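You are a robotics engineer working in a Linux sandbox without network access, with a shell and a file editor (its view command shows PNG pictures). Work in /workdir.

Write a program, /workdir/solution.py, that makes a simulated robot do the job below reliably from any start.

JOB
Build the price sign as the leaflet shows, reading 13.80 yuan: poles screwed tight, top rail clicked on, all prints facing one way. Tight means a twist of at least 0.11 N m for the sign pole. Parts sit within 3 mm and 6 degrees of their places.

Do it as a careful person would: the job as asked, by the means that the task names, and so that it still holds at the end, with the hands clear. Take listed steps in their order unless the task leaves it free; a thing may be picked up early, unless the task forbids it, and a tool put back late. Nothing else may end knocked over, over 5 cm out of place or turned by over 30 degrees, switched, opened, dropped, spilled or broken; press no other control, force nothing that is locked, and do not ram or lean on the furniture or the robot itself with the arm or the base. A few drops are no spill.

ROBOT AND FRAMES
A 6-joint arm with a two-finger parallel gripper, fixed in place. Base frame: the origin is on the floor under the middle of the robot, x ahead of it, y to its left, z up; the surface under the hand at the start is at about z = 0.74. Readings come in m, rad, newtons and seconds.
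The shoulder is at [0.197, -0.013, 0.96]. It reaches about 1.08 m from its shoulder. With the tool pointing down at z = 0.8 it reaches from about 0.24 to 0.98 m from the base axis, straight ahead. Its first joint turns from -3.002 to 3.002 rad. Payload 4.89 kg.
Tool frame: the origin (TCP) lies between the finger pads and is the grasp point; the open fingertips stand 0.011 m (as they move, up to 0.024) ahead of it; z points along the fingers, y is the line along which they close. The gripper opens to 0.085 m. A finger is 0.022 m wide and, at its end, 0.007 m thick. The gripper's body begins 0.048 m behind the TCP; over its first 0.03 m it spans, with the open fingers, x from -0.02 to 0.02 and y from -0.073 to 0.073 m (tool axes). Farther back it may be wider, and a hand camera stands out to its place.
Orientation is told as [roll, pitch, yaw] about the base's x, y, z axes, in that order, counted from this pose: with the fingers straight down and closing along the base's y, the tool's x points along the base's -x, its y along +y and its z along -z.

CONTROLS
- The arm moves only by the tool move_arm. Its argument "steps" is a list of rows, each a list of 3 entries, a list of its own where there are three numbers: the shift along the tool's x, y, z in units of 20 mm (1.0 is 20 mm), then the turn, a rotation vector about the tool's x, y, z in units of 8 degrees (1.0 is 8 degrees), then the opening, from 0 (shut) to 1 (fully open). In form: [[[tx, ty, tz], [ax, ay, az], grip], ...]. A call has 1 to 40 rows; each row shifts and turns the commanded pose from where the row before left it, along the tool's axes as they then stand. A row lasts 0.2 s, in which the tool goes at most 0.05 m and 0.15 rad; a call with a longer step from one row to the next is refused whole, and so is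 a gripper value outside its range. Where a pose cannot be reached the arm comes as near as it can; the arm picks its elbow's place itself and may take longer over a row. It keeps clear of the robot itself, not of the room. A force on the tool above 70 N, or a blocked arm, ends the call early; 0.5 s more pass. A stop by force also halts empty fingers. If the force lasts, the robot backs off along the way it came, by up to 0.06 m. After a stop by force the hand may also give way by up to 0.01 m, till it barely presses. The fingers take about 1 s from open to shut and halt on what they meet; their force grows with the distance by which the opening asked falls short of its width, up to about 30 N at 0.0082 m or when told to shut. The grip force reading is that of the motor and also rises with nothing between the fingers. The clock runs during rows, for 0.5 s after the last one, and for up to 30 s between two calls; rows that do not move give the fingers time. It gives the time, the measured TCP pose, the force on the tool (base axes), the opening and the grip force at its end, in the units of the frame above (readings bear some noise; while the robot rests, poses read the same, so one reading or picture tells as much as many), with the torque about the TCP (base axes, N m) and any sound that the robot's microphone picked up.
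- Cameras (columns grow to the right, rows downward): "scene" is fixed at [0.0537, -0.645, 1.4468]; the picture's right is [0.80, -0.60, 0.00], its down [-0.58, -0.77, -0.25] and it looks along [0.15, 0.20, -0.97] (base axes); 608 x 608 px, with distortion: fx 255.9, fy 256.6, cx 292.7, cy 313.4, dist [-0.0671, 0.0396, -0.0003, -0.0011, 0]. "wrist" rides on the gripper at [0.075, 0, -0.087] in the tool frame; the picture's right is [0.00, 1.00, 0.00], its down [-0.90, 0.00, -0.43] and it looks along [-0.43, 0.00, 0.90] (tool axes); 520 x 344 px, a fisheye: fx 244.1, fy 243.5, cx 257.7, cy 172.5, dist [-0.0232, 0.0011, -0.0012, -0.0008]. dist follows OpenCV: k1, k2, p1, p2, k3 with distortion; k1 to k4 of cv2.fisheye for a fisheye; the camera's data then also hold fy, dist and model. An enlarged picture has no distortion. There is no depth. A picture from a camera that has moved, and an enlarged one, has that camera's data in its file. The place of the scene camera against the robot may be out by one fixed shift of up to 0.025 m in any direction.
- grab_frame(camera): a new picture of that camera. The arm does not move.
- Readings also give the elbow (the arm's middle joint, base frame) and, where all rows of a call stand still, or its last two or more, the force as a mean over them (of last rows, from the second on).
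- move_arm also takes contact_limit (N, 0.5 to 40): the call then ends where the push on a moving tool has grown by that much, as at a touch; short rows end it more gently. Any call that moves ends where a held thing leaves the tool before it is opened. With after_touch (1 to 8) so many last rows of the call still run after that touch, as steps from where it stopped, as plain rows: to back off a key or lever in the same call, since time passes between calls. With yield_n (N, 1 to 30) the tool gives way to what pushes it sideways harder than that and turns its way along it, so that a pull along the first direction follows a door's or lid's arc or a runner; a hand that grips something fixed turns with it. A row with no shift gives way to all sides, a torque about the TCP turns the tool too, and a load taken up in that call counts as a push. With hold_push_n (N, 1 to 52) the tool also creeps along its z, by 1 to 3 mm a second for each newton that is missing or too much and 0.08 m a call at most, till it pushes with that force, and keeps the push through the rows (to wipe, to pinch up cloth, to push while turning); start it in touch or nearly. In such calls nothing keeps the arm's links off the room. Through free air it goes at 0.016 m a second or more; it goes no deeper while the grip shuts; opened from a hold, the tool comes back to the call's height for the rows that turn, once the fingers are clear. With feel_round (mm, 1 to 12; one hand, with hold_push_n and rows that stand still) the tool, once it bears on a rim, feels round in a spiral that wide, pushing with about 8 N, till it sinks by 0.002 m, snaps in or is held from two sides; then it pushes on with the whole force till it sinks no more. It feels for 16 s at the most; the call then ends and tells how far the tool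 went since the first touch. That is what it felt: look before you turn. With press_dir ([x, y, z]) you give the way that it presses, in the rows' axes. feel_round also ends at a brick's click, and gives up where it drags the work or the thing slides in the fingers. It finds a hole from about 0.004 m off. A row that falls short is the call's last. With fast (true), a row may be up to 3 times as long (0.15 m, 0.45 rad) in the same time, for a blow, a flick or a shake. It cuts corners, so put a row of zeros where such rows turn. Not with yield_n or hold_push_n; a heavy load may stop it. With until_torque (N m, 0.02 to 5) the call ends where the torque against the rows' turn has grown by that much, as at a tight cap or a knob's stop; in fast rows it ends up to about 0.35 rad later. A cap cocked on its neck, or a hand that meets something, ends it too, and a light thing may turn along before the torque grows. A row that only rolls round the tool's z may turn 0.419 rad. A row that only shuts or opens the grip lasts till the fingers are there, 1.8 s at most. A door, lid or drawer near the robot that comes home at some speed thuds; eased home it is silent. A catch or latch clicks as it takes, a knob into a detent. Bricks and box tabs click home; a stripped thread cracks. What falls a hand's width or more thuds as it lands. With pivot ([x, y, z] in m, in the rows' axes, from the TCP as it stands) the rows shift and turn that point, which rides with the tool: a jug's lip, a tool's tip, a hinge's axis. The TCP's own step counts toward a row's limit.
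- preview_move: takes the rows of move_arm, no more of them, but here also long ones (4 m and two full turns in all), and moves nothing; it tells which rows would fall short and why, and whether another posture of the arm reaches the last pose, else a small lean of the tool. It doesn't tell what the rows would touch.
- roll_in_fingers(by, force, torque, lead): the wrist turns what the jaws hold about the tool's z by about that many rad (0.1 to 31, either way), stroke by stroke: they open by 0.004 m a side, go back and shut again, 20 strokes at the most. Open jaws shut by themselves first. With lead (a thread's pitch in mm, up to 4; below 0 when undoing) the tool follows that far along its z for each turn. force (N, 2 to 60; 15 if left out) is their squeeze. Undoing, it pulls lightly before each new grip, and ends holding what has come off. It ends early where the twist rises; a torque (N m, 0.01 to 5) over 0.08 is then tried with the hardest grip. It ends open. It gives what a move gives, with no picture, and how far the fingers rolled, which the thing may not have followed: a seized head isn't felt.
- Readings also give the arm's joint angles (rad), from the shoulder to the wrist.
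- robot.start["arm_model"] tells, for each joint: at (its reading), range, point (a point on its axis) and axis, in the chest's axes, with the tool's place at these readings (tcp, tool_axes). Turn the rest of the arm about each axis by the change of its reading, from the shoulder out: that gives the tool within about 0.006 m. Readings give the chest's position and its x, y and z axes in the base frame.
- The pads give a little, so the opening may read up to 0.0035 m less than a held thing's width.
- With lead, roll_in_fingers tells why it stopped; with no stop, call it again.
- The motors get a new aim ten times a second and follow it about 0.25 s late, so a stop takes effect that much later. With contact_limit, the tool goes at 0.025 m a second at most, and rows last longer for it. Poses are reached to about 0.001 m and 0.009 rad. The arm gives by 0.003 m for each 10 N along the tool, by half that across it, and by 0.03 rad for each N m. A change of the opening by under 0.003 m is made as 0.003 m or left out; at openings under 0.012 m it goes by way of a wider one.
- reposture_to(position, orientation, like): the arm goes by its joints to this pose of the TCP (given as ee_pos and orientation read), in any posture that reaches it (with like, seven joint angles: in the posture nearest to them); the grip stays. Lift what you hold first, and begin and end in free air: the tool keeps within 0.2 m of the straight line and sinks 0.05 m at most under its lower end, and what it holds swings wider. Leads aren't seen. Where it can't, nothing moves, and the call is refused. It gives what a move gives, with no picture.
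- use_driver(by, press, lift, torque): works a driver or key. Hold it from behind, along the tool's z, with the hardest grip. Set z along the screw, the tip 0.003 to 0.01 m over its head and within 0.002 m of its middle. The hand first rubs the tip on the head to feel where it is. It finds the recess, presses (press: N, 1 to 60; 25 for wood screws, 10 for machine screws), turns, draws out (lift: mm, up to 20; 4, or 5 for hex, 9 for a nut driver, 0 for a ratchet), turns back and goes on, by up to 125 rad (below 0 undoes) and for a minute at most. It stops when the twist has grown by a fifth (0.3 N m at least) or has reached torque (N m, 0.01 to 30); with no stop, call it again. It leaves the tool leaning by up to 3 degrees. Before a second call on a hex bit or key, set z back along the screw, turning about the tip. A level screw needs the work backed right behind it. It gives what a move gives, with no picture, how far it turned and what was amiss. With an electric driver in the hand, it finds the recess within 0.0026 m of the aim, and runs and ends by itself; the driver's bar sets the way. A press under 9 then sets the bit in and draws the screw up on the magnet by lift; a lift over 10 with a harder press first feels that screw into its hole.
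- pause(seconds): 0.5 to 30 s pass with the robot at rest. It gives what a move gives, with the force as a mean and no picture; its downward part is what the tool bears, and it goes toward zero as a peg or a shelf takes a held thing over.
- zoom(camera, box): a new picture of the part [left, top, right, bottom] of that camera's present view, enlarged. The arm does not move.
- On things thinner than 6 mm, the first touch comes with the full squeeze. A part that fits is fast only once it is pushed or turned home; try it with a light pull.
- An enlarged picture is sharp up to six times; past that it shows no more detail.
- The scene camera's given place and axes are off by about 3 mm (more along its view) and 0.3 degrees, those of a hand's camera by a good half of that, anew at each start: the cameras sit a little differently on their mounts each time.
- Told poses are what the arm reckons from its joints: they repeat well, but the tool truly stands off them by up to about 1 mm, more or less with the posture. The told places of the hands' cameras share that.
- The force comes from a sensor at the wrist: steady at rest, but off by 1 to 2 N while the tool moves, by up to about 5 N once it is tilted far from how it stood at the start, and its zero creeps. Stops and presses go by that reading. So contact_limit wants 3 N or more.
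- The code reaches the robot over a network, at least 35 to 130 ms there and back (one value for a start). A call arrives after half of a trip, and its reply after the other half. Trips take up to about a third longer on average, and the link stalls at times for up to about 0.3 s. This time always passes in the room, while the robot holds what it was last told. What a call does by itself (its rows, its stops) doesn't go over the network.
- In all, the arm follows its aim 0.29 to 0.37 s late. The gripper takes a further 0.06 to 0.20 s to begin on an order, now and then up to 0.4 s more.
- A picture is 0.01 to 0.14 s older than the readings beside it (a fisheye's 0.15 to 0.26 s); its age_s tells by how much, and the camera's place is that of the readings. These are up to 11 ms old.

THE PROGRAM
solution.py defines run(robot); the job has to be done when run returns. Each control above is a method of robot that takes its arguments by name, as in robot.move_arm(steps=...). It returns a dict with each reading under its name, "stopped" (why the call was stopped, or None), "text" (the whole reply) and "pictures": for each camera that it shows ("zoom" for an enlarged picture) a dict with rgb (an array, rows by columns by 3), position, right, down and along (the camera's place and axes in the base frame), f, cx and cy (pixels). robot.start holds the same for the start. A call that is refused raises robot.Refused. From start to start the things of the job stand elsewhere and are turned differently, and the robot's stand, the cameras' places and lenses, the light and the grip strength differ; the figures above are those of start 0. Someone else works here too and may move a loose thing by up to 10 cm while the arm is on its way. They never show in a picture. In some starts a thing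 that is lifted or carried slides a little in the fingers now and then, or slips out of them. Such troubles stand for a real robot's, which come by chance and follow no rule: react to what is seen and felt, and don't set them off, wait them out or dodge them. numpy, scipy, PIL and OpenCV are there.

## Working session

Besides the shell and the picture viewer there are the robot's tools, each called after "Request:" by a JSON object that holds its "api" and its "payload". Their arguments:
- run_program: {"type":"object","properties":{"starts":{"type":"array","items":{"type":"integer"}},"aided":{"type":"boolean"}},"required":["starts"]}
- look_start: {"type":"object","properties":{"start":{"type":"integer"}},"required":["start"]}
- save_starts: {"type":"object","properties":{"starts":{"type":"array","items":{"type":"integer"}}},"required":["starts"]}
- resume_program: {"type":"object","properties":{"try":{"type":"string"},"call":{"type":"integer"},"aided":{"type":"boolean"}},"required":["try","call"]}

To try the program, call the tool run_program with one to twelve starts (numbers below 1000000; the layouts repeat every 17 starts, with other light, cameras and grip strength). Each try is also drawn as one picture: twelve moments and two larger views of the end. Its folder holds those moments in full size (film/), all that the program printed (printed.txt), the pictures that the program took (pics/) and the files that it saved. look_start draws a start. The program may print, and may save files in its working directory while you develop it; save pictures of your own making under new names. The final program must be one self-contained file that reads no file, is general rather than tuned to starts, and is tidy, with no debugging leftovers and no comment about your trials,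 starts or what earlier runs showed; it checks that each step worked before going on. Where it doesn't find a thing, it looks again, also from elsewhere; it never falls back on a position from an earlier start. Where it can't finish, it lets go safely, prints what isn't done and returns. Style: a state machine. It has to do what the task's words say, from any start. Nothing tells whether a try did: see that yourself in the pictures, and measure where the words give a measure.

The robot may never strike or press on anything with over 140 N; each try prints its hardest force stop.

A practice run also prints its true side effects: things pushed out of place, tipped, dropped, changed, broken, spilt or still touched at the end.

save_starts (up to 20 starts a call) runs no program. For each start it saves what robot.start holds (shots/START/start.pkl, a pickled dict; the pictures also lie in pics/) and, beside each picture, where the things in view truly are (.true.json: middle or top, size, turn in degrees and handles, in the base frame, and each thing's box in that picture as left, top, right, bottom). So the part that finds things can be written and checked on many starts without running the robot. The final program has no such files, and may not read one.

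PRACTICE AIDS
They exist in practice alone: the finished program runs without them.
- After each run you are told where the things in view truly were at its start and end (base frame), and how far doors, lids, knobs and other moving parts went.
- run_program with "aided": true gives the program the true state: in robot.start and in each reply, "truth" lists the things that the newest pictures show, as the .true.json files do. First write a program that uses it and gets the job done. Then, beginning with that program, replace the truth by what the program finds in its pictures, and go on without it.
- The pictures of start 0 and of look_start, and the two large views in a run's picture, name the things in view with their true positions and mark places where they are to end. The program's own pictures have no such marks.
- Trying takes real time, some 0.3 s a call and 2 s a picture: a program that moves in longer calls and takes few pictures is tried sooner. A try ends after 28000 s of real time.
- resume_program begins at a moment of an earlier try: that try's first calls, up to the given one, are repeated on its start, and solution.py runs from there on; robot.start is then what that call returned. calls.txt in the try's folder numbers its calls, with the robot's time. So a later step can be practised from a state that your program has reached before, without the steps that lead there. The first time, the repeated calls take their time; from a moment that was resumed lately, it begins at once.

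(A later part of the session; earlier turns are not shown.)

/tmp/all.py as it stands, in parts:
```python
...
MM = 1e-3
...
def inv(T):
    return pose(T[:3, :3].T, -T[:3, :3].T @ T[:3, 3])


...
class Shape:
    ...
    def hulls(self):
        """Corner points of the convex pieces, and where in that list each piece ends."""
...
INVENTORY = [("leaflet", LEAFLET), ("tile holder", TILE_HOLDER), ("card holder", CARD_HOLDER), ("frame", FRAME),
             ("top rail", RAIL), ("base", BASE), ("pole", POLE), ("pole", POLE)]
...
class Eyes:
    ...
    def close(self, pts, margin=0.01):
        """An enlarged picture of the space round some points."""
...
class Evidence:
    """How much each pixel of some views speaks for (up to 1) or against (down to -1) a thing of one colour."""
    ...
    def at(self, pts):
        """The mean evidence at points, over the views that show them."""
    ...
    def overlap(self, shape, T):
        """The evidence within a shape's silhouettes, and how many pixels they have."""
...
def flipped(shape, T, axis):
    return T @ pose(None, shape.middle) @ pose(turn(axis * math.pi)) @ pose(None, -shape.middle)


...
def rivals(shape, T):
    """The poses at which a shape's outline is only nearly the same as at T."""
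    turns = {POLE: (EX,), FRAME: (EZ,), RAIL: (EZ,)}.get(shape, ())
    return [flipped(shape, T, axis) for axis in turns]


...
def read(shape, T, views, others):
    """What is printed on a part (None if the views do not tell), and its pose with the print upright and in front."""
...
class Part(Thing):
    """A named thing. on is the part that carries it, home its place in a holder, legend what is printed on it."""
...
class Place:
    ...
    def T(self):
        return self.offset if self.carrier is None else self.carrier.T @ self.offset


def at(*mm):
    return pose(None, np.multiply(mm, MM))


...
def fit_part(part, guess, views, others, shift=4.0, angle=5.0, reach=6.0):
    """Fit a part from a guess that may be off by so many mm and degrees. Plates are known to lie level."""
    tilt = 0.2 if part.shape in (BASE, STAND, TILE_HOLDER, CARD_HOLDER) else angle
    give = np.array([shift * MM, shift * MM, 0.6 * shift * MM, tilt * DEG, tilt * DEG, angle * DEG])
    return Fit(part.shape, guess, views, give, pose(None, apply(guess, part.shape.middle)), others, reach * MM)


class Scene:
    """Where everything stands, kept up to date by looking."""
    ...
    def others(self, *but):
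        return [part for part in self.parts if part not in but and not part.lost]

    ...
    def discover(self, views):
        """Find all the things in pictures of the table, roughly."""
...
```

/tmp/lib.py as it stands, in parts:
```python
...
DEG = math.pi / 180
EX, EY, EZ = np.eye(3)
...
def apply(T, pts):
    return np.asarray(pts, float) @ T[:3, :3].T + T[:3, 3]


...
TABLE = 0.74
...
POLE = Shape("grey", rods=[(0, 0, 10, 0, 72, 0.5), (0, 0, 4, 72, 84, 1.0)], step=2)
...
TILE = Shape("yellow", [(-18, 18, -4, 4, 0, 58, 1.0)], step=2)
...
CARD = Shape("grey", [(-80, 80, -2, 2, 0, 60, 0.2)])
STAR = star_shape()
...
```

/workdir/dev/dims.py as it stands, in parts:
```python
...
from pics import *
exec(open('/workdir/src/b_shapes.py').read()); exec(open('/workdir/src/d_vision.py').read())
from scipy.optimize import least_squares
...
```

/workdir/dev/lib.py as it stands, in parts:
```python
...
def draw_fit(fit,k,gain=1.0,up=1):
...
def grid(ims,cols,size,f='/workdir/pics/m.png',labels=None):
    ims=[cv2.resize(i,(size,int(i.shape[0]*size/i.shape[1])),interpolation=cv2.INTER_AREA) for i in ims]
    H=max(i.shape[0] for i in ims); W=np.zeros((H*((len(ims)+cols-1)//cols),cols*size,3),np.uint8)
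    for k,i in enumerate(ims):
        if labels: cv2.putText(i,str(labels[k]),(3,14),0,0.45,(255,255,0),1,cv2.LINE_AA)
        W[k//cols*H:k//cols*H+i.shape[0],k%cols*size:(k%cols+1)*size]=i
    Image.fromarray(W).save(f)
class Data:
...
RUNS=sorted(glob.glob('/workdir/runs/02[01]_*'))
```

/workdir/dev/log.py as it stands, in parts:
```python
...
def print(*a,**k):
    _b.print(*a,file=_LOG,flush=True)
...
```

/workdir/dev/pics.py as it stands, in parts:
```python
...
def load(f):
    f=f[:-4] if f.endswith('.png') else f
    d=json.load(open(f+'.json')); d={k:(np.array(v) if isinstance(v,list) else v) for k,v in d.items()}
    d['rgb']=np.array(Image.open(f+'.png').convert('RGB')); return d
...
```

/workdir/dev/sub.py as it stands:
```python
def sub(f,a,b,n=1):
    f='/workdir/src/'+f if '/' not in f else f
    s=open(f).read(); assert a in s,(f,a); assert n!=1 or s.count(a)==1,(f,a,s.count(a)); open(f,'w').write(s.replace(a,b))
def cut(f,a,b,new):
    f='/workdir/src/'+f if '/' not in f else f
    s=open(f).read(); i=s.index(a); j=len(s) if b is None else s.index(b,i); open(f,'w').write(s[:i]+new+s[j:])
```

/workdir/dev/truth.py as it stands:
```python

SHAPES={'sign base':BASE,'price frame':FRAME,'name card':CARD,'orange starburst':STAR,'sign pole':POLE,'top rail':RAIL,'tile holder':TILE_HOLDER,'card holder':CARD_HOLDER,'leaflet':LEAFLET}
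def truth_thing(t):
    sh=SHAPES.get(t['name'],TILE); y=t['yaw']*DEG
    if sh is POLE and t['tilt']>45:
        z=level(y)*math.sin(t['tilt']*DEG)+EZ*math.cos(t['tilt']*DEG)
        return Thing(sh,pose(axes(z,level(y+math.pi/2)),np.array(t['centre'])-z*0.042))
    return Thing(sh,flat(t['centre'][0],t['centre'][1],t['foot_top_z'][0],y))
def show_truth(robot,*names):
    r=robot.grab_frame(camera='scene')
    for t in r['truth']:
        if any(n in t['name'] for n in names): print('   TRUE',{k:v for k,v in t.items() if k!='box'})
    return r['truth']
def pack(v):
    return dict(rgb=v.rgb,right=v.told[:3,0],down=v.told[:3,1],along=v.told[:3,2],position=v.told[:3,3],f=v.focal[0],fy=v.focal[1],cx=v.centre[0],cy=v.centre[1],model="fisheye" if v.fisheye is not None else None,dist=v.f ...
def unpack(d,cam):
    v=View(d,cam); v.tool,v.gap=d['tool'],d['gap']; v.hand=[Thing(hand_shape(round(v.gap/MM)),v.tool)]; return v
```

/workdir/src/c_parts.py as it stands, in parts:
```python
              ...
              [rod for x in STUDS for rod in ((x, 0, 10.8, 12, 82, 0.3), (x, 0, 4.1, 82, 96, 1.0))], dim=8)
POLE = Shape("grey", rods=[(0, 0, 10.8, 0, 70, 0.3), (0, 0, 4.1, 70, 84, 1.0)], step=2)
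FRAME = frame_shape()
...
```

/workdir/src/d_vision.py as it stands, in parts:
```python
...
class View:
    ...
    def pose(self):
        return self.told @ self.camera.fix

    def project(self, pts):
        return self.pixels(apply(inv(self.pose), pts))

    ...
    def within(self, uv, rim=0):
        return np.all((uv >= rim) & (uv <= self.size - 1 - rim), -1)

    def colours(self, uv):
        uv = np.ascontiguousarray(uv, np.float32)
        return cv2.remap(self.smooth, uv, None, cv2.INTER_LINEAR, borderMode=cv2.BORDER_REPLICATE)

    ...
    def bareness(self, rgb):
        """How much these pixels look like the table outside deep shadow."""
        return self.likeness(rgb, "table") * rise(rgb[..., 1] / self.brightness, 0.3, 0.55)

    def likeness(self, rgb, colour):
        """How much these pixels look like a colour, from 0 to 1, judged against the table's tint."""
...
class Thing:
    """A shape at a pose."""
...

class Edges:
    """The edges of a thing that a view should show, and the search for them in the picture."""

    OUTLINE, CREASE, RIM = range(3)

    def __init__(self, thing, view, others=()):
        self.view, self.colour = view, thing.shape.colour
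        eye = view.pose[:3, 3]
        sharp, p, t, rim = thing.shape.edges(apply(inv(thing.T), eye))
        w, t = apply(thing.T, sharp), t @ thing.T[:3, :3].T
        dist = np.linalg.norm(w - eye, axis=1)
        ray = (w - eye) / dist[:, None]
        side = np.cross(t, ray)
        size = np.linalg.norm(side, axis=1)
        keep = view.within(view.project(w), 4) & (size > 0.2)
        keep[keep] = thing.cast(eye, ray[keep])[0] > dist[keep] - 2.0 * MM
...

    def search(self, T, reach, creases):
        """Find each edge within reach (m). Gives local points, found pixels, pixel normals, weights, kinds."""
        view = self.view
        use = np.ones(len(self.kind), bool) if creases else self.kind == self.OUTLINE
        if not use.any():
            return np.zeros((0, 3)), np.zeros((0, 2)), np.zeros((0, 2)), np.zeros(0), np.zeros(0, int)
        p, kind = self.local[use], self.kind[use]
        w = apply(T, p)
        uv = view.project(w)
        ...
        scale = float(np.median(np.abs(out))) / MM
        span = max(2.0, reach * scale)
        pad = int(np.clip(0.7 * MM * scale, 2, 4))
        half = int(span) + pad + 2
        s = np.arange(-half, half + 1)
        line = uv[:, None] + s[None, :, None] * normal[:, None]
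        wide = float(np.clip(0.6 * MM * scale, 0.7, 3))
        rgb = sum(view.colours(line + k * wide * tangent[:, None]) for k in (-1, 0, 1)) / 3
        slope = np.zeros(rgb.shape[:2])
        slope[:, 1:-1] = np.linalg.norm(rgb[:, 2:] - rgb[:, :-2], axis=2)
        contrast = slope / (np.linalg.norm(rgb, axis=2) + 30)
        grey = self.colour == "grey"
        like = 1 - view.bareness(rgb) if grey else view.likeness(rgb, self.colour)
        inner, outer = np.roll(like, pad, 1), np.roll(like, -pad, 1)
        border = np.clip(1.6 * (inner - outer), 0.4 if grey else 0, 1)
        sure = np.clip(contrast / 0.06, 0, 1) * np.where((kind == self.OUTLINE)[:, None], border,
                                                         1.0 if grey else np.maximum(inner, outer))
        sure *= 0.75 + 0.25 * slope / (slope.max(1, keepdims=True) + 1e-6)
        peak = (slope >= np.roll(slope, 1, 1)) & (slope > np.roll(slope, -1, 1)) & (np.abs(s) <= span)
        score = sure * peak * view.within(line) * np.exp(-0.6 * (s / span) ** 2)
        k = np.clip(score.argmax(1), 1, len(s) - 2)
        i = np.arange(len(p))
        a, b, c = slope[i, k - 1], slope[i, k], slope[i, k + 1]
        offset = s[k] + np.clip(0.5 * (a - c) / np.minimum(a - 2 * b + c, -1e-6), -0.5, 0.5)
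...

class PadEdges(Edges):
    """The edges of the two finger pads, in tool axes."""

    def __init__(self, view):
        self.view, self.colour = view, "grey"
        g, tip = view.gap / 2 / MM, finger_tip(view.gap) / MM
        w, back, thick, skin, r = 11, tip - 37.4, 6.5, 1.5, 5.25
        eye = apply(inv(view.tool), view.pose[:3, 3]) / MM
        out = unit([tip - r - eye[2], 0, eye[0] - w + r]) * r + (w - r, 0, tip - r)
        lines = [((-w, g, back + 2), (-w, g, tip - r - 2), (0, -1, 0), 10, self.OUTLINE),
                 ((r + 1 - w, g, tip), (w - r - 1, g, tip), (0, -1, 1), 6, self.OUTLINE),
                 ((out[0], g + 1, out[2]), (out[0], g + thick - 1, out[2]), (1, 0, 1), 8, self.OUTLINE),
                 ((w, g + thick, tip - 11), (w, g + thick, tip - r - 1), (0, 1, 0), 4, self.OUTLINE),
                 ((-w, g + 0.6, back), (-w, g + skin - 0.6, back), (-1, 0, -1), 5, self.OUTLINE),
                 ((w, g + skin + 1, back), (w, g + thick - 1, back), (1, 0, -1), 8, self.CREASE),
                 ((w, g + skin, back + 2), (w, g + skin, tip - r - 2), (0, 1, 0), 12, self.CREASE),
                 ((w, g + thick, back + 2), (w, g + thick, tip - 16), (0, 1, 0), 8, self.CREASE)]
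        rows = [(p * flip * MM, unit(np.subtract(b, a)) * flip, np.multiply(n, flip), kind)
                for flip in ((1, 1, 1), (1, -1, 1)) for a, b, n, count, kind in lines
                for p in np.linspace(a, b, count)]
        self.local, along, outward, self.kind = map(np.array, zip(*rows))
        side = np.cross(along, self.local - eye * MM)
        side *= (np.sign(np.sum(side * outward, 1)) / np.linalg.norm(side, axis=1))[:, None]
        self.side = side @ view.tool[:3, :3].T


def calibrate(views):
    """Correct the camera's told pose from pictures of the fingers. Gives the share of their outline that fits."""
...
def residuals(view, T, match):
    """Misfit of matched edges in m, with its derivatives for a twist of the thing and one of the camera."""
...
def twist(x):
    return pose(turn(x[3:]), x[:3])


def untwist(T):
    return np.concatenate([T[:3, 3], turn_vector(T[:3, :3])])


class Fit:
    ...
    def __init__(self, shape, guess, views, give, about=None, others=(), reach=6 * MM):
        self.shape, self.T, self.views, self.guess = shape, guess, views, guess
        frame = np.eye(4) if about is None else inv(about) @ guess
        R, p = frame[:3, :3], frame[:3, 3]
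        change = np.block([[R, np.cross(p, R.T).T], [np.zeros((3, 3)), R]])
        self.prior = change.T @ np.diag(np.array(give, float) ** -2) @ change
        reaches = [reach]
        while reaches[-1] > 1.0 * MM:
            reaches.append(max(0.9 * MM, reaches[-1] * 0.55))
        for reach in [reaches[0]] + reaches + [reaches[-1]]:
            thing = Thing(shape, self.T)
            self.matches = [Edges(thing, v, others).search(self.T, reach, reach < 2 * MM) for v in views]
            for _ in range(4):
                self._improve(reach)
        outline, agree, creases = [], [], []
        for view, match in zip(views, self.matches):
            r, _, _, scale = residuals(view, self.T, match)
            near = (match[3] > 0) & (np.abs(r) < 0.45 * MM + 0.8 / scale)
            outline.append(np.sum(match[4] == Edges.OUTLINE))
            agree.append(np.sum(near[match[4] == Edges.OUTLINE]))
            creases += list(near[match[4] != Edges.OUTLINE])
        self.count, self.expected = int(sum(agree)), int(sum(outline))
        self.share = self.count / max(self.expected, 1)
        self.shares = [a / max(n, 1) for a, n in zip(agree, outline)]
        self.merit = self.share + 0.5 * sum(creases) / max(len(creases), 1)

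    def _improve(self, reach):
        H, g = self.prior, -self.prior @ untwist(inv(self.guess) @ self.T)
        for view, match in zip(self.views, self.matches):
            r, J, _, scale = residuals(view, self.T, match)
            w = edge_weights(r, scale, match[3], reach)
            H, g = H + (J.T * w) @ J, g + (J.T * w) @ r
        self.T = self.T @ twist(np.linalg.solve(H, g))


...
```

```bash
cd /workdir; cat > dev/t_x.py <<'E'
exec(open('/workdir/dev/lib.py').read())
for r in RUNS[int(sys.argv[1])::2]:
    d=Data(r); vs=d.views[3:]; sc=Scene.__new__(Scene); sc.table=d.table
    sc.discover(vs); calibrate(d.fv)
    pickle.dump([(p.name,p.T) for p in sc.parts],open(r+'/found.pkl','wb'))
    for n,cv in d.close.items():
        if len(cv)<2 or not any(k in n for k in ('pole','rail','frame','star')): continue
        p=min(sc.parts,key=lambda p:np.linalg.norm(p.middle-d.tr[n]['centre'])); o=sc.others(p)
        f0=fit_part(p,p.T,cv,o); ps=rivals(p.shape,f0.T)
        if p.shape is POLE: ps+=[ps[0]@at(0,0,14)]
        fs=[f0]+[fit_part(p,T,cv,o) for T in ps]; ev=Evidence(cv,p.shape.colour,o,d.table)
        print(r[-2:],n[:9],' '.join('s%.2f m%.2f o%.3f |'%(f.share,f.merit,np.divide(*ev.overlap(p.shape,f.T))) for f in fs),'tilt %.1f z %.1f'%(math.acos(f0.T[2,2])/DEG,(apply(f0.T,p.shape.hulls[0])[:,2].min()-TABLE)*1000),flush=True)
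E
export OMP_NUM_THREADS=1; (python3 dev/t_x.py 0 > /tmp/o0 2>&1 & python3 dev/t_x.py 1 > /tmp/o1 2>&1; wait); cat /tmp/o0 /tmp/o1 | sort -k2,3
```

```text
17 orange st s0.93 m1.40 o0.750 | tilt 0.1 z 12.2
18 orange st s0.91 m1.38 o0.722 | tilt 0.1 z 12.0
20 orange st s0.87 m1.36 o0.758 | tilt 0.1 z 11.2
22 orange st s0.96 m1.45 o0.656 | tilt 0.4 z 12.1
24 orange st s0.90 m1.35 o0.716 | tilt 0.1 z 11.7
26 orange st s0.64 m1.02 o0.661 | tilt 1.0 z 11.7
27 orange st s0.95 m1.40 o0.749 | tilt 0.0 z 12.0
30 orange st s0.93 m1.41 o0.743 | tilt 0.1 z 12.5
32 orange st s0.78 m1.26 o0.737 | tilt 0.0 z 14.4
17 price fra s0.93 m1.33 o0.883 | s0.57 m0.85 o0.728 | tilt 0.2 z -0.4
18 price fra s0.88 m1.29 o0.939 | s0.72 m1.07 o0.944 | tilt 0.2 z -0.9
20 price fra s0.91 m1.32 o0.908 | s0.71 m1.01 o0.735 | tilt 0.1 z -1.8
22 price fra s0.97 m1.36 o0.938 | s0.61 m0.93 o0.941 | tilt 0.3 z -1.3
24 price fra s1.00 m1.44 o0.948 | s0.79 m1.14 o0.951 | tilt 0.2 z -0.7
26 price fra s0.91 m1.35 o0.847 | s0.89 m1.22 o0.847 | tilt 0.1 z -1.3
27 price fra s0.99 m1.41 o0.915 | s0.79 m1.12 o0.926 | tilt 0.3 z -0.6
30 price fra s1.00 m1.43 o0.906 | s0.90 m1.20 o0.789 | tilt 0.2 z -0.8
32 price fra s0.88 m1.26 o0.919 | s0.71 m0.92 o0.782 | tilt 0.3 z -0.5
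17 sign pole s0.82 m1.29 o0.536 | s0.65 m0.95 o0.351 | s0.78 m1.06 o0.518 | tilt 88.4 z -2.0
17 sign pole s0.84 m1.13 o0.616 | s0.60 m0.86 o0.555 | s0.74 m1.07 o0.520 | tilt 88.2 z -3.2
18 sign pole s0.71 m0.95 o0.570 | s0.64 m0.86 o0.503 | s0.69 m0.83 o0.560 | tilt 99.0 z 1.4
18 sign pole s0.86 m1.13 o0.469 | s0.60 m0.83 o0.324 | s0.71 m1.04 o0.440 | tilt 89.9 z -3.0
20 sign pole s0.66 m1.01 o0.437 | s0.76 m1.10 o0.523 | s0.58 m0.93 o0.347 | tilt 84.0 z -7.9
20 sign pole s0.85 m1.22 o0.513 | s0.69 m1.04 o0.518 | s0.71 m1.09 o0.422 | tilt 90.9 z 0.3
22 sign pole s0.57 m0.76 o0.547 | s0.71 m0.85 o0.482 | s0.77 m1.27 o0.502 | tilt 85.3 z -0.8
22 sign pole s0.78 m1.22 o0.516 | s0.66 m0.87 o0.545 | s0.70 m1.05 o0.427 | tilt 90.1 z -0.1
24 sign pole s0.79 m1.24 o0.525 | s0.51 m0.80 o0.403 | s0.91 m1.37 o0.598 | tilt 89.1 z -1.4
24 sign pole s0.85 m1.30 o0.394 | s0.69 m0.97 o0.472 | s0.73 m1.16 o0.301 | tilt 89.8 z -0.7
26 sign pole s0.50 m0.93 o0.443 | s0.47 m0.89 o0.460 | s0.64 m1.03 o0.475 | tilt 95.3 z -7.2
26 sign pole s0.85 m1.28 o0.422 | s0.73 m1.20 o0.365 | s0.71 m1.16 o0.353 | tilt 88.9 z -1.5
27 sign pole s0.58 m0.89 o0.381 | s0.57 m0.81 o0.275 | s0.55 m0.78 o0.272 | tilt 92.2 z -5.9
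27 sign pole s0.73 m0.92 o0.575 | s0.66 m0.90 o0.571 | s0.65 m0.94 o0.496 | tilt 88.6 z 1.2
30 sign pole s0.62 m1.04 o0.583 | s0.64 m1.02 o0.662 | s0.55 m0.91 o0.510 | tilt 89.2 z -1.3
30 sign pole s0.71 m1.11 o0.616 | s0.66 m0.84 o0.537 | s0.69 m0.90 o0.510 | tilt 93.0 z 13.2
32 sign pole s0.74 m0.99 o0.589 | s0.54 m0.59 o0.449 | s0.56 m0.64 o0.523 | tilt 88.4 z -3.2
32 sign pole s0.93 m1.43 o0.666 | s0.68 m0.93 o0.564 | s0.80 m1.30 o0.588 | tilt 89.5 z -0.7
17 top rail s0.91 m1.33 o0.789 | s0.85 m1.19 o0.772 | tilt 0.9 z -1.4
18 top rail s0.77 m1.06 o0.815 | s0.56 m0.81 o0.726 | tilt 94.0 z -5.7
20 top rail s0.74 m1.15 o0.877 | s0.55 m0.91 o0.786 | tilt 90.0 z -1.1
22 top rail s0.73 m1.13 o0.824 | s0.61 m0.99 o0.750 | tilt 93.2 z -0.2
24 top rail s0.79 m1.23 o0.842 | s0.63 m1.00 o0.756 | tilt 89.6 z -0.5
26 top rail s0.72 m1.20 o0.838 | s0.50 m0.97 o0.730 | tilt 96.3 z -0.5
27 top rail s0.99 m1.40 o0.909 | s0.95 m1.27 o0.911 | tilt 1.3 z -0.5
30 top rail s0.95 m1.39 o0.894 | s0.92 m1.30 o0.891 | tilt 0.2 z 1.5
32 top rail s0.86 m1.18 o0.761 | s0.63 m0.92 o0.689 | tilt 91.7 z -1.9
```

```bash
cd /workdir; cat > dev/t_x.py <<'E'
exec(open('/workdir/dev/lib.py').read())
def scene_of(r):
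    d=Data(r); calibrate(d.fv); sc=Scene.__new__(Scene); sc.table=d.table; shp=dict(INVENTORY); shp.update({'tile':TILE,'name card':CARD,'starburst':STAR})
    sc.parts=[Part(n,shp[n],T) for n,T in pickle.load(open(r+'/found.pkl','rb'))]; return d,sc
ims=[]
for r in RUNS:
    d,sc=scene_of(r)
    for n,cv in d.close.items():
        if len(cv)<2 or 'pole' not in n: continue
        p=min(sc.parts,key=lambda p:np.linalg.norm(p.middle-d.tr[n]['centre'])); o=sc.others(p)
        f0=fit_part(p,p.T,cv,o)
        if f0.share<0.74: ims+=[draw_fit(f0,0),draw_fit(f0,1)]
grid(ims,6,330)
E
python3 dev/t_x.py
```

```text
(no output)
```

View /workdir/pics/m.png

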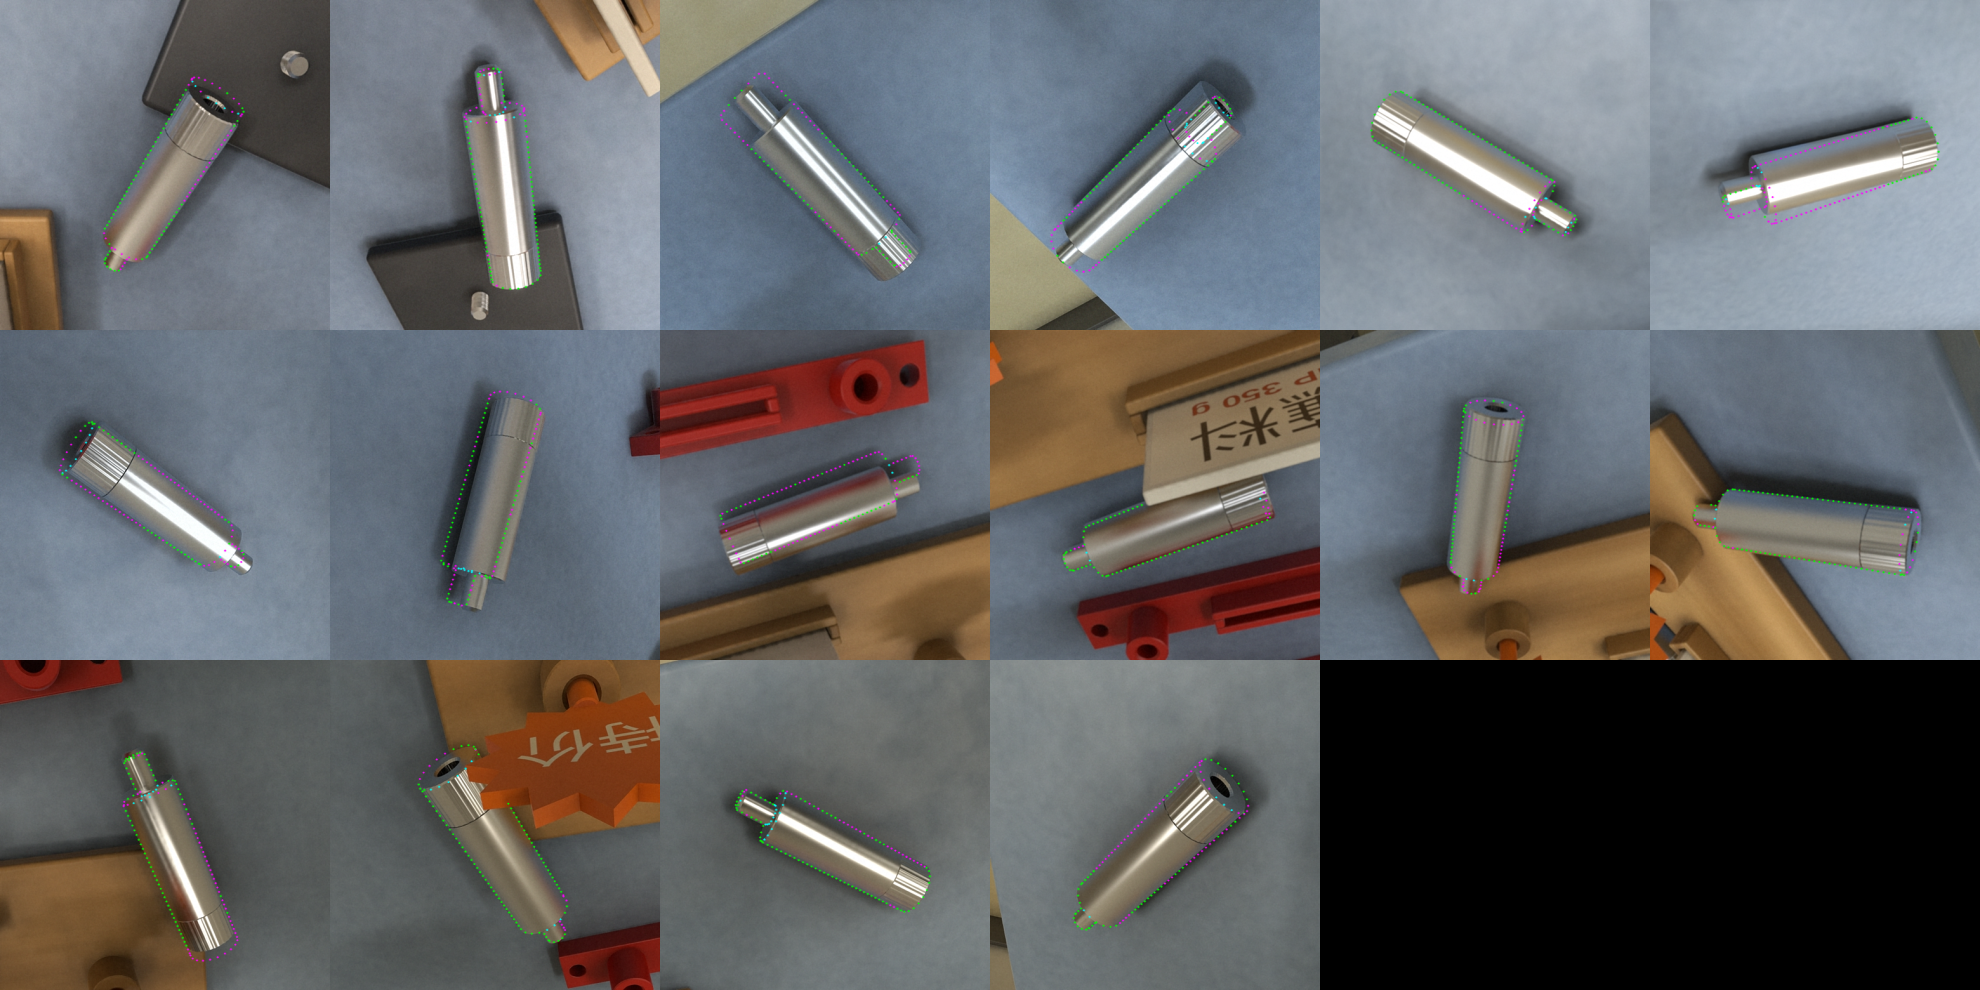

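```bash
cd /workdir; cat >> dev/lib.py <<'E'
def scene_of(r):
    d=Data(r); calibrate(d.fv); sc=Scene.__new__(Scene); sc.table=d.table; shp=dict(INVENTORY); shp.update({'tile':TILE,'name card':CARD,'starburst':STAR})
    sc.parts=[Part(n,shp[n],T) for n,T in pickle.load(open(r+'/found.pkl','rb'))]; return d,sc
E
python3 - <<'E'
import sys; sys.path.insert(0,'/workdir/dev')
from sub import *
sub('src/d_vision.py','''        slope = np.zeros(rgb.shape[:2])
        slope[:, 1:-1] = np.linalg.norm(rgb[:, 2:] - rgb[:, :-2], axis=2)
        contrast = slope / (np.linalg.norm(rgb, axis=2) + 30)
        grey = self.colour == "grey"
''','''        change = np.zeros(rgb.shape)
        change[:, 1:-1] = rgb[:, 2:] - rgb[:, :-2]
        slope = np.linalg.norm(change, axis=2)
        contrast = slope / (np.linalg.norm(rgb, axis=2) + 30)
        grey = self.colour == "grey"
        if self.shiny:
            sudden = change - (np.roll(change, DD, 1) + np.roll(change, -DD, 1)) / 2
            slope = np.linalg.norm(sudden, axis=2) * (np.sum(sudden * change, 2) > 0)
            contrast = GG * slope * np.minimum(1, slope / (np.linalg.norm(change, axis=2) + 1e-6)) ** PP / (np.linalg.norm(rgb, axis=2) + 30)
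''')
sub('src/d_vision.py','''        self.view, self.colour = view, thing.shape.colour
''','''        self.view, self.colour, self.shiny = view, thing.shape.colour, thing.shape is POLE and DD
''')
sub('src/d_vision.py','''        self.view, self.colour = view, "grey"
''','''        self.view, self.colour, self.shiny = view, "grey", False
''')
sub('src/d_vision.py','''        like = 1 - view.bareness(rgb) if grey else view.likeness(rgb, self.colour)
''','''        like = 1 - view.bareness(rgb) if grey else view.likeness(rgb, self.colour)
        if self.shiny and CH:
            like = 1 - view.likeness(rgb, "table")
''')
sub('src/d_vision.py','class Edges:','DD, GG, PP, CH = 3, 1, 1, 1\n\n\nclass Edges:')
sub('src/c_parts.py','(0, 0, 4.1, 70, 84, 1.0)], step=2)','(0, 0, 4.1, 70, 84, 1.0)], rings=[(0, 0, 10.8, 15)], step=2)')
E
cat > dev/t_pole.py <<'E'
exec(open('/workdir/dev/lib.py').read())
cases=[]
for r in RUNS:
    d,sc=scene_of(r)
    for n,cv in d.close.items():
        if len(cv)<2 or 'pole' not in n: continue
        p=min(sc.parts,key=lambda p:np.linalg.norm(p.middle-d.tr[n]['centre'])); T=p.T; t=d.tr[n]
        if np.linalg.norm(p.middle-t['centre'])>0.01 or r[-2:]=='20' and abs(T[2,2])>0.05 and 0: T=flipped(POLE,T,EX)@at(0,0,14)
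        cases.append((r[-2:],p,T,t,cv,sc.others(p)))
for DD,GG,PP,CH in eval(sys.argv[1]):
    out=[]; E=[]
    for r,p,T,t,cv,o in cases:
        F=flipped(POLE,T,EX)
        fs=[fit_part(p,U,cv,o) for U in (T,F,F@at(0,0,14))]; fs.sort(key=lambda f:-f.merit); f=fs[0]
        other=max([g.merit for g in fs if g.T[:3,2]@f.T[:3,2]<0]+[0])
        e=np.linalg.norm(apply(f.T,POLE.middle)-t['centre'])*1000; a=math.acos(f.T[2,2])/DEG-t['tilt']
        out.append('%.1f/%.0f/%.2f/%.2f'%(e,a,f.share,f.merit-other)); E.append((e,abs(a),f.share,f.merit-other))
    E=np.array(E); print((DD,GG,PP,CH),'median',np.median(E,0),'bad',np.sum((E[:,0]>2.2)|(E[:,1]>2)),'\n   ',' '.join(out),flush=True)
E
export OMP_NUM_THREADS=1; (python3 dev/t_pole.py "[(0,1,1,0),(3,1,1,1),(3,1,1,0)]" > /tmp/o0 2>&1 & python3 dev/t_pole.py "[(3,2,1,1),(2,2,1,1),(4,1,2,1)]" > /tmp/o1 2>&1; wait); cat /tmp/o0 /tmp/o1
```

```text
(0, 1, 1, 0) median [2.06 1.42 0.79 0.15] bad 11 
    3.2/-0/0.86/0.18 1.7/-4/0.67/0.00 0.7/-1/0.86/0.23 2.4/-2/0.84/0.06 3.5/2/0.78/0.19 2.4/1/0.84/0.10 2.7/-5/0.57/0.13 1.1/1/0.79/0.15 1.5/1/0.93/0.22 1.4/0/0.81/0.27 1.1/-1/0.87/0.16 5.3/-5/0.54/0.07 13.1/-4/0.55/0.01 1.2/2/0.79/0.14 3.5/4/0.75/0.14 1.0/-0/0.60/0.20 3.1/-2/0.71/0.21 0.9/-0/0.92/0.30
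(3, 1, 1, 1) median [0.95 0.62 0.86 0.27] bad 5 
    14.4/-0/0.75/0.04 0.8/-1/0.84/0.32 0.6/-0/0.77/0.15 2.6/-2/0.80/0.19 3.4/2/0.76/0.27 4.2/1/0.72/0.02 1.1/0/0.88/0.25 1.0/1/0.91/0.29 1.5/1/0.89/0.20 1.0/1/0.90/0.36 0.9/0/0.90/0.13 1.1/-1/0.79/0.15 0.7/-1/0.89/0.39 0.3/2/0.91/0.28 0.7/-0/0.83/0.28 0.9/1/0.70/0.31 0.8/-0/0.87/0.27 0.9/-0/0.91/0.39
(3, 1, 1, 0) median [1.03 0.75 0.85 0.25] bad 5 
    14.4/-0/0.74/0.07 0.6/-1/0.81/0.31 0.6/-0/0.76/0.15 2.6/-3/0.79/0.11 3.0/2/0.74/0.24 2.7/4/0.78/0.04 1.1/0/0.87/0.27 1.0/1/0.90/0.33 1.5/1/0.89/0.25 1.1/1/0.90/0.30 1.0/0/0.91/0.12 1.2/-1/0.78/0.17 1.1/-2/0.91/0.34 0.3/2/0.92/0.31 0.7/-0/0.84/0.20 0.9/1/0.71/0.24 0.8/-0/0.88/0.28 0.9/-0/0.91/0.38
(3, 2, 1, 1) median [1.28 0.77 0.86 0.12] bad 8 
    2.7/-1/0.86/0.05 1.8/-4/0.80/0.08 0.6/-0/0.89/0.13 2.6/-2/0.84/0.12 3.4/2/0.84/0.14 3.0/4/0.86/0.05 0.9/-0/0.90/0.21 0.9/1/0.89/0.20 1.5/1/0.93/0.18 1.1/1/0.83/0.12 0.6/-0/0.90/0.08 1.2/-1/0.88/0.07 7.2/-0/0.59/0.06 1.2/4/0.90/0.04 1.0/1/0.86/0.14 1.3/1/0.80/0.23 2.5/-1/0.76/0.43 0.9/-0/0.96/0.38
(2, 2, 1, 1) median [1.06 0.59 0.88 0.16] bad 3 
    1.0/1/0.91/0.31 1.5/-3/0.80/0.12 0.6/-0/0.80/0.10 2.8/-3/0.78/0.13 2.2/0/0.84/0.16 3.1/4/0.82/0.06 1.1/0/0.89/0.20 1.0/1/0.91/0.29 1.5/1/0.93/0.16 1.0/1/0.90/0.15 0.7/-1/0.91/0.06 1.2/-1/0.79/0.10 1.3/0/0.81/0.21 0.2/1/0.93/0.25 0.8/-0/0.89/0.15 1.1/0/0.80/0.36 0.9/-0/0.87/0.27 0.8/-0/0.89/0.39
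(4, 1, 2, 1) median [1.03 0.68 0.83 0.25] bad 4 
    4.2/0/0.77/0.05 0.6/-1/0.86/0.41 0.5/-1/0.76/0.20 1.4/-1/0.83/0.17 3.6/3/0.82/0.21 2.1/2/0.78/0.18 1.1/0/0.83/0.20 1.0/1/0.76/0.26 1.4/1/0.95/0.24 1.0/0/0.86/0.31 0.9/0/0.92/0.21 1.1/-1/0.83/0.22 1.1/-2/0.89/0.39 0.3/3/0.95/0.30 0.6/0/0.78/0.32 1.0/-0/0.63/0.26 1.0/-0/0.87/0.55 1.0/-0/0.92/0.37
```

```bash
cd /workdir; python3 - <<'E'
import sys; sys.path.insert(0,'/workdir/dev')
from sub import *
cut('src/d_vision.py','''    def search(self, T, reach, creases):''','''class PadEdges''','''    def trace(self, T, reach, use):
        """Look across some edges, within reach (m). Gives pixels, normals, offsets, slopes and how sure each peak is."""
        view, kind, side = self.view, self.kind[use], self.side[use]
        w = apply(T, self.local[use])
        uv = view.project(w)
        ray = w - view.pose[:3, 3]
        tangent = view.project(w + 0.1 * MM * np.cross(ray / np.linalg.norm(ray, axis=1, keepdims=True), side)) - uv
        tangent /= np.maximum(np.linalg.norm(tangent, axis=1, keepdims=True), 1e-9)
        normal = tangent[:, ::-1] * (1, -1)
        out = np.sum((view.project(w + MM * side) - uv) * normal, 1)
        normal *= np.where(out < 0, -1, 1)[:, None]
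        scale = float(np.median(np.abs(out))) / MM
        span = max(2.0, reach * scale)
        pad = int(np.clip(0.7 * MM * scale, 2, 4))
        s = np.arange(-int(span) - pad - 3, int(span) + pad + 4)
        line = uv[:, None] + s[None, :, None] * normal[:, None]
        wide = float(np.clip(0.6 * MM * scale, 0.7, 3))
        rgb = sum(view.colours(line + k * wide * tangent[:, None]) for k in (-1, 0, 1)) / 3
        change = np.zeros(rgb.shape)
        change[:, 1:-1] = rgb[:, 2:] - rgb[:, :-2]
        slope = contrast = np.linalg.norm(change, axis=2)
        grey = self.colour == "grey"
        like = 1 - view.bareness(rgb) if grey else view.likeness(rgb, self.colour)
        if self.shiny:
            sudden = change - (np.roll(change, DD, 1) + np.roll(change, -DD, 1)) / 2
            sharp = np.linalg.norm(sudden, axis=2) * (np.sum(sudden * change, 2) > 0)
            slope, contrast = sharp, GG * sharp * np.minimum(1, sharp / (slope + 1e-6)) ** PP
            like = 1 - view.likeness(rgb, "table")
        inner, outer = np.roll(like, pad, 1), np.roll(like, -pad, 1)
        border = np.clip(1.6 * (inner - outer), 0.4 if grey else 0, 1)
        sure = np.clip(contrast / (np.linalg.norm(rgb, axis=2) + 30) / 0.06, 0, 1)
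        sure *= np.where((kind == self.OUTLINE)[:, None], border, 1.0 if grey else np.maximum(inner, outer))
        sure *= 0.75 + 0.25 * slope / (slope.max(1, keepdims=True) + 1e-6)
        sure *= (slope >= np.roll(slope, 1, 1)) & (slope > np.roll(slope, -1, 1)) & (np.abs(s) <= span) & view.within(line)
        return uv, normal, s, span, slope, sure

    def search(self, T, reach, creases):
        """Find each edge within reach (m). Gives local points, found pixels, pixel normals, weights, kinds."""
        use = np.ones(len(self.kind), bool) if creases else self.kind == self.OUTLINE
        if not use.any():
            return np.zeros((0, 3)), np.zeros((0, 2)), np.zeros((0, 2)), np.zeros(0), np.zeros(0, int)
        uv, normal, s, span, slope, sure = self.trace(T, reach, use)
        score = sure * np.exp(-0.6 * (s / span) ** 2)
        i, k = np.arange(len(uv)), np.clip(score.argmax(1), 1, len(s) - 2)
        a, b, c = slope[i, k - 1], slope[i, k], slope[i, k + 1]
        offset = s[k] + np.clip(0.5 * (a - c) / np.minimum(a - 2 * b + c, -1e-6), -0.5, 0.5)
        weight = np.where(score[i, k] > 0.2, sure[i, k], 0) * np.where(self.kind[use] == self.CREASE, 0.3, 1.0)
        return self.local[use], uv + offset[:, None] * normal, normal, weight, self.kind[use]


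''')
cut('src/d_vision.py','''        reaches = [reach]
''','''        outline, agree, creases''','''        for reach in (reach, 0.5 * reach):
            self._scan([Edges(Thing(shape, self.T), view, others) for view in views], reach)
        for reach in (1.4 * MM, 0.9 * MM, 0.9 * MM):
            self.matches = [Edges(Thing(shape, self.T), view, others).search(self.T, reach, True) for view in views]
            for _ in range(4):
                self._improve(reach)
''')
sub('src/d_vision.py','''    def _improve(self, reach):''','''    def _scan(self, edges, reach):
        """Move to the pose within reach at which most edges meet a peak, by ever finer random trials."""
        traces = []
        for seen in edges:
            use = np.arange(len(seen.kind))[::len(seen.kind) // 200 + 1]
            if len(use):
                uv, normal, _, _, _, sure = seen.trace(self.T, reach, use)
                _, J, _, scale = residuals(seen.view, self.T, (seen.local[use], uv, normal))
                sure = sure * np.where(seen.kind[use] == Edges.CREASE, 0.3, 1.0)[:, None]
                traces.append((J, scale, np.pad(sure, ((0, 0), (1, 1)))))
        if not traces:
            return
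        J = np.vstack([trace[0] for trace in traces])
        rng, off, best = np.random.default_rng(0), untwist(inv(self.guess) @ self.T), np.zeros((1, 6))
        for step, blur in np.array([(0.45, 0.25), (0.2, 0.16), (0.1, 0.1), (0.05, 0.07), (0.03, 0.05)]) * reach:
            spread = np.linalg.cholesky(np.linalg.inv(self.prior * (0.45 * reach / step) ** 2 + J.T @ J / len(J) / step ** 2))
            trials = np.vstack([best, best[rng.integers(len(best), size=1200)] + rng.normal(size=(1200, 6)) @ spread.T])
            score = -0.004 * np.sum((trials + off) @ self.prior * (trials + off), 1)
            for Jv, scale, sure in traces:
                width = 0.7 + blur * np.median(scale)
                near = np.max([np.roll(np.pad(sure, ((0, 0), (40, 40))), k, 1) * math.exp(-0.5 * (k / width) ** 2)
                               for k in range(-int(2 * width), int(2 * width) + 1)], 0)
                column = np.clip(np.rint(Jv @ trials.T * scale[:, None]).astype(int) + near.shape[1] // 2, 0, near.shape[1] - 1)
                score += np.take_along_axis(near, column, 1).sum(0) / len(J)
            best = trials[np.argsort(-score)[:40]]
        self.T = self.T @ twist(best[0])

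    def _improve(self, reach):''')
E
export OMP_NUM_THREADS=1; time (python3 dev/t_pole.py "[(0,1,1,0),(3,1,1,1),(3,1.5,2,0)]" > /tmp/o0 2>&1 & python3 dev/t_pole.py "[(2,1.5,1,1),(2,2,1,1),(4,1,2,1)]" > /tmp/o1 2>&1; wait); cat /tmp/o0 /tmp/o1
```

```text
(0, 1, 1, 0) median [1.3  0.92 0.87 0.17] bad 6 
    3.2/-0/0.87/0.13 13.4/-17/0.69/0.00 1.2/-2/0.83/0.21 2.0/1/0.78/0.15 3.1/2/0.80/0.17 2.6/1/0.87/0.11 1.1/-0/0.90/0.23 1.1/1/0.80/0.17 1.5/1/0.93/0.20 3.7/-3/0.77/0.15 0.8/0/0.92/0.13 1.1/1/0.92/0.24 0.7/1/0.89/0.27 0.3/2/0.89/0.27 2.3/2/0.81/0.10 1.4/1/0.57/0.00 0.9/0/0.89/0.19 0.9/-0/0.94/0.24
(3, 1, 1, 1) median [1.06 0.43 0.86 0.21] bad 3 
    4.0/0/0.79/0.10 2.9/-6/0.71/0.08 0.7/-0/0.77/0.19 1.3/-0/0.81/0.16 2.1/-0/0.80/0.22 2.6/1/0.86/0.19 1.1/0/0.87/0.25 1.1/1/0.86/0.23 1.8/1/0.86/0.14 1.0/0/0.87/0.27 1.1/1/0.90/0.15 1.1/0/0.92/0.24 0.9/1/0.87/0.30 0.1/1/0.90/0.28 0.5/0/0.81/0.21 0.9/1/0.67/0.18 0.7/-0/0.89/0.30 0.9/-0/0.93/0.21
(3, 1.5, 2, 0) median [1.05 0.56 0.86 0.17] bad 3 
    3.9/1/0.80/0.03 2.9/-6/0.79/0.17 0.7/-0/0.84/0.14 1.6/1/0.86/0.13 2.1/1/0.82/0.21 2.6/2/0.83/0.12 1.1/0/0.90/0.23 1.0/1/0.83/0.14 1.6/1/0.89/0.17 1.0/0/0.89/0.28 1.1/1/0.89/0.09 1.0/0/0.90/0.18 1.3/0/0.86/0.21 0.1/1/0.92/0.27 0.6/-0/0.87/0.23 1.0/1/0.75/0.15 0.8/-0/0.90/0.33 0.9/-0/0.94/0.24
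(2, 1.5, 1, 1) median [0.97 0.81 0.84 0.2 ] bad 1 
    1.1/2/0.82/0.13 3.4/-8/0.73/0.12 0.7/-0/0.75/0.17 0.9/1/0.63/0.22 2.1/0/0.80/0.22 1.0/-1/0.78/0.20 1.1/0/0.87/0.24 1.0/1/0.87/0.19 1.6/1/0.93/0.20 1.0/1/0.95/0.27 0.9/0/0.92/0.10 1.1/1/0.90/0.28 0.9/1/0.83/0.26 0.2/1/0.91/0.32 0.6/-0/0.84/0.19 1.0/1/0.73/0.17 0.4/-1/0.73/0.17 0.8/0/0.87/0.19
(2, 2, 1, 1) median [1.04 0.77 0.88 0.17] bad 4 
    1.3/2/0.85/0.10 3.2/-8/0.73/0.08 0.7/-0/0.81/0.18 1.2/2/0.73/0.16 2.1/-0/0.82/0.14 1.3/-1/0.83/0.07 1.1/0/0.90/0.25 1.1/1/0.90/0.19 1.7/1/0.92/0.18 1.0/1/0.93/0.17 0.9/0/0.94/0.10 1.0/0/0.92/0.13 0.9/1/0.84/0.26 0.2/1/0.93/0.27 1.0/-2/0.92/0.17 1.0/1/0.79/0.16 0.9/-0/0.85/0.25 0.8/-0/0.91/0.21
(4, 1, 2, 1) median [1.04 0.64 0.86 0.19] bad 4 
    4.3/0/0.79/0.12 2.7/-5/0.78/0.14 0.6/-1/0.75/0.17 1.2/0/0.78/0.08 2.6/2/0.71/0.16 2.6/1/0.87/0.12 0.9/1/0.88/0.23 1.0/1/0.86/0.18 1.8/1/0.87/0.21 1.0/0/0.86/0.31 1.0/0/0.86/0.12 1.1/1/0.90/0.24 1.4/0/0.79/0.20 0.1/2/0.92/0.26 0.6/0/0.85/0.31 0.9/1/0.64/0.15 0.3/-1/0.85/0.27 1.0/-0/0.94/0.23
real	0m37.385s
user	1m5.764s
sys	0m1.859s
```

```bash
cd /workdir; cat > dev/t_x.py <<'E'
import sys; sys.argv=['','[]']
exec(open('/workdir/dev/t_pole.py').read())
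DD,GG,PP,CH=3,1,1,1; ims=[]
for k in (0,1,4,5):
    r,p,T,t,cv,o=cases[k]; F=flipped(POLE,T,EX)
    f=max([fit_part(p,U,cv,o) for U in (T,F,F@at(0,0,14))],key=lambda f:f.merit)
    print((apply(f.T,POLE.middle)-t['centre'])*1000,f.T[:3,2])
    ims+=[draw_fit(f,0),draw_fit(f,1)]
grid(ims,4,490)
E
python3 dev/t_x.py
```

```text
[ 0.41  0.41 -3.96] [-0.5   0.86 -0.  ]
[-0.92  0.89 -2.63] [ 0.87 -0.48 -0.12]
[ 0.14 -1.82 -1.14] [ 0.21 -0.98  0.01]
[ 1.08 -2.25  0.8 ] [-0.68  0.74 -0.02]
```

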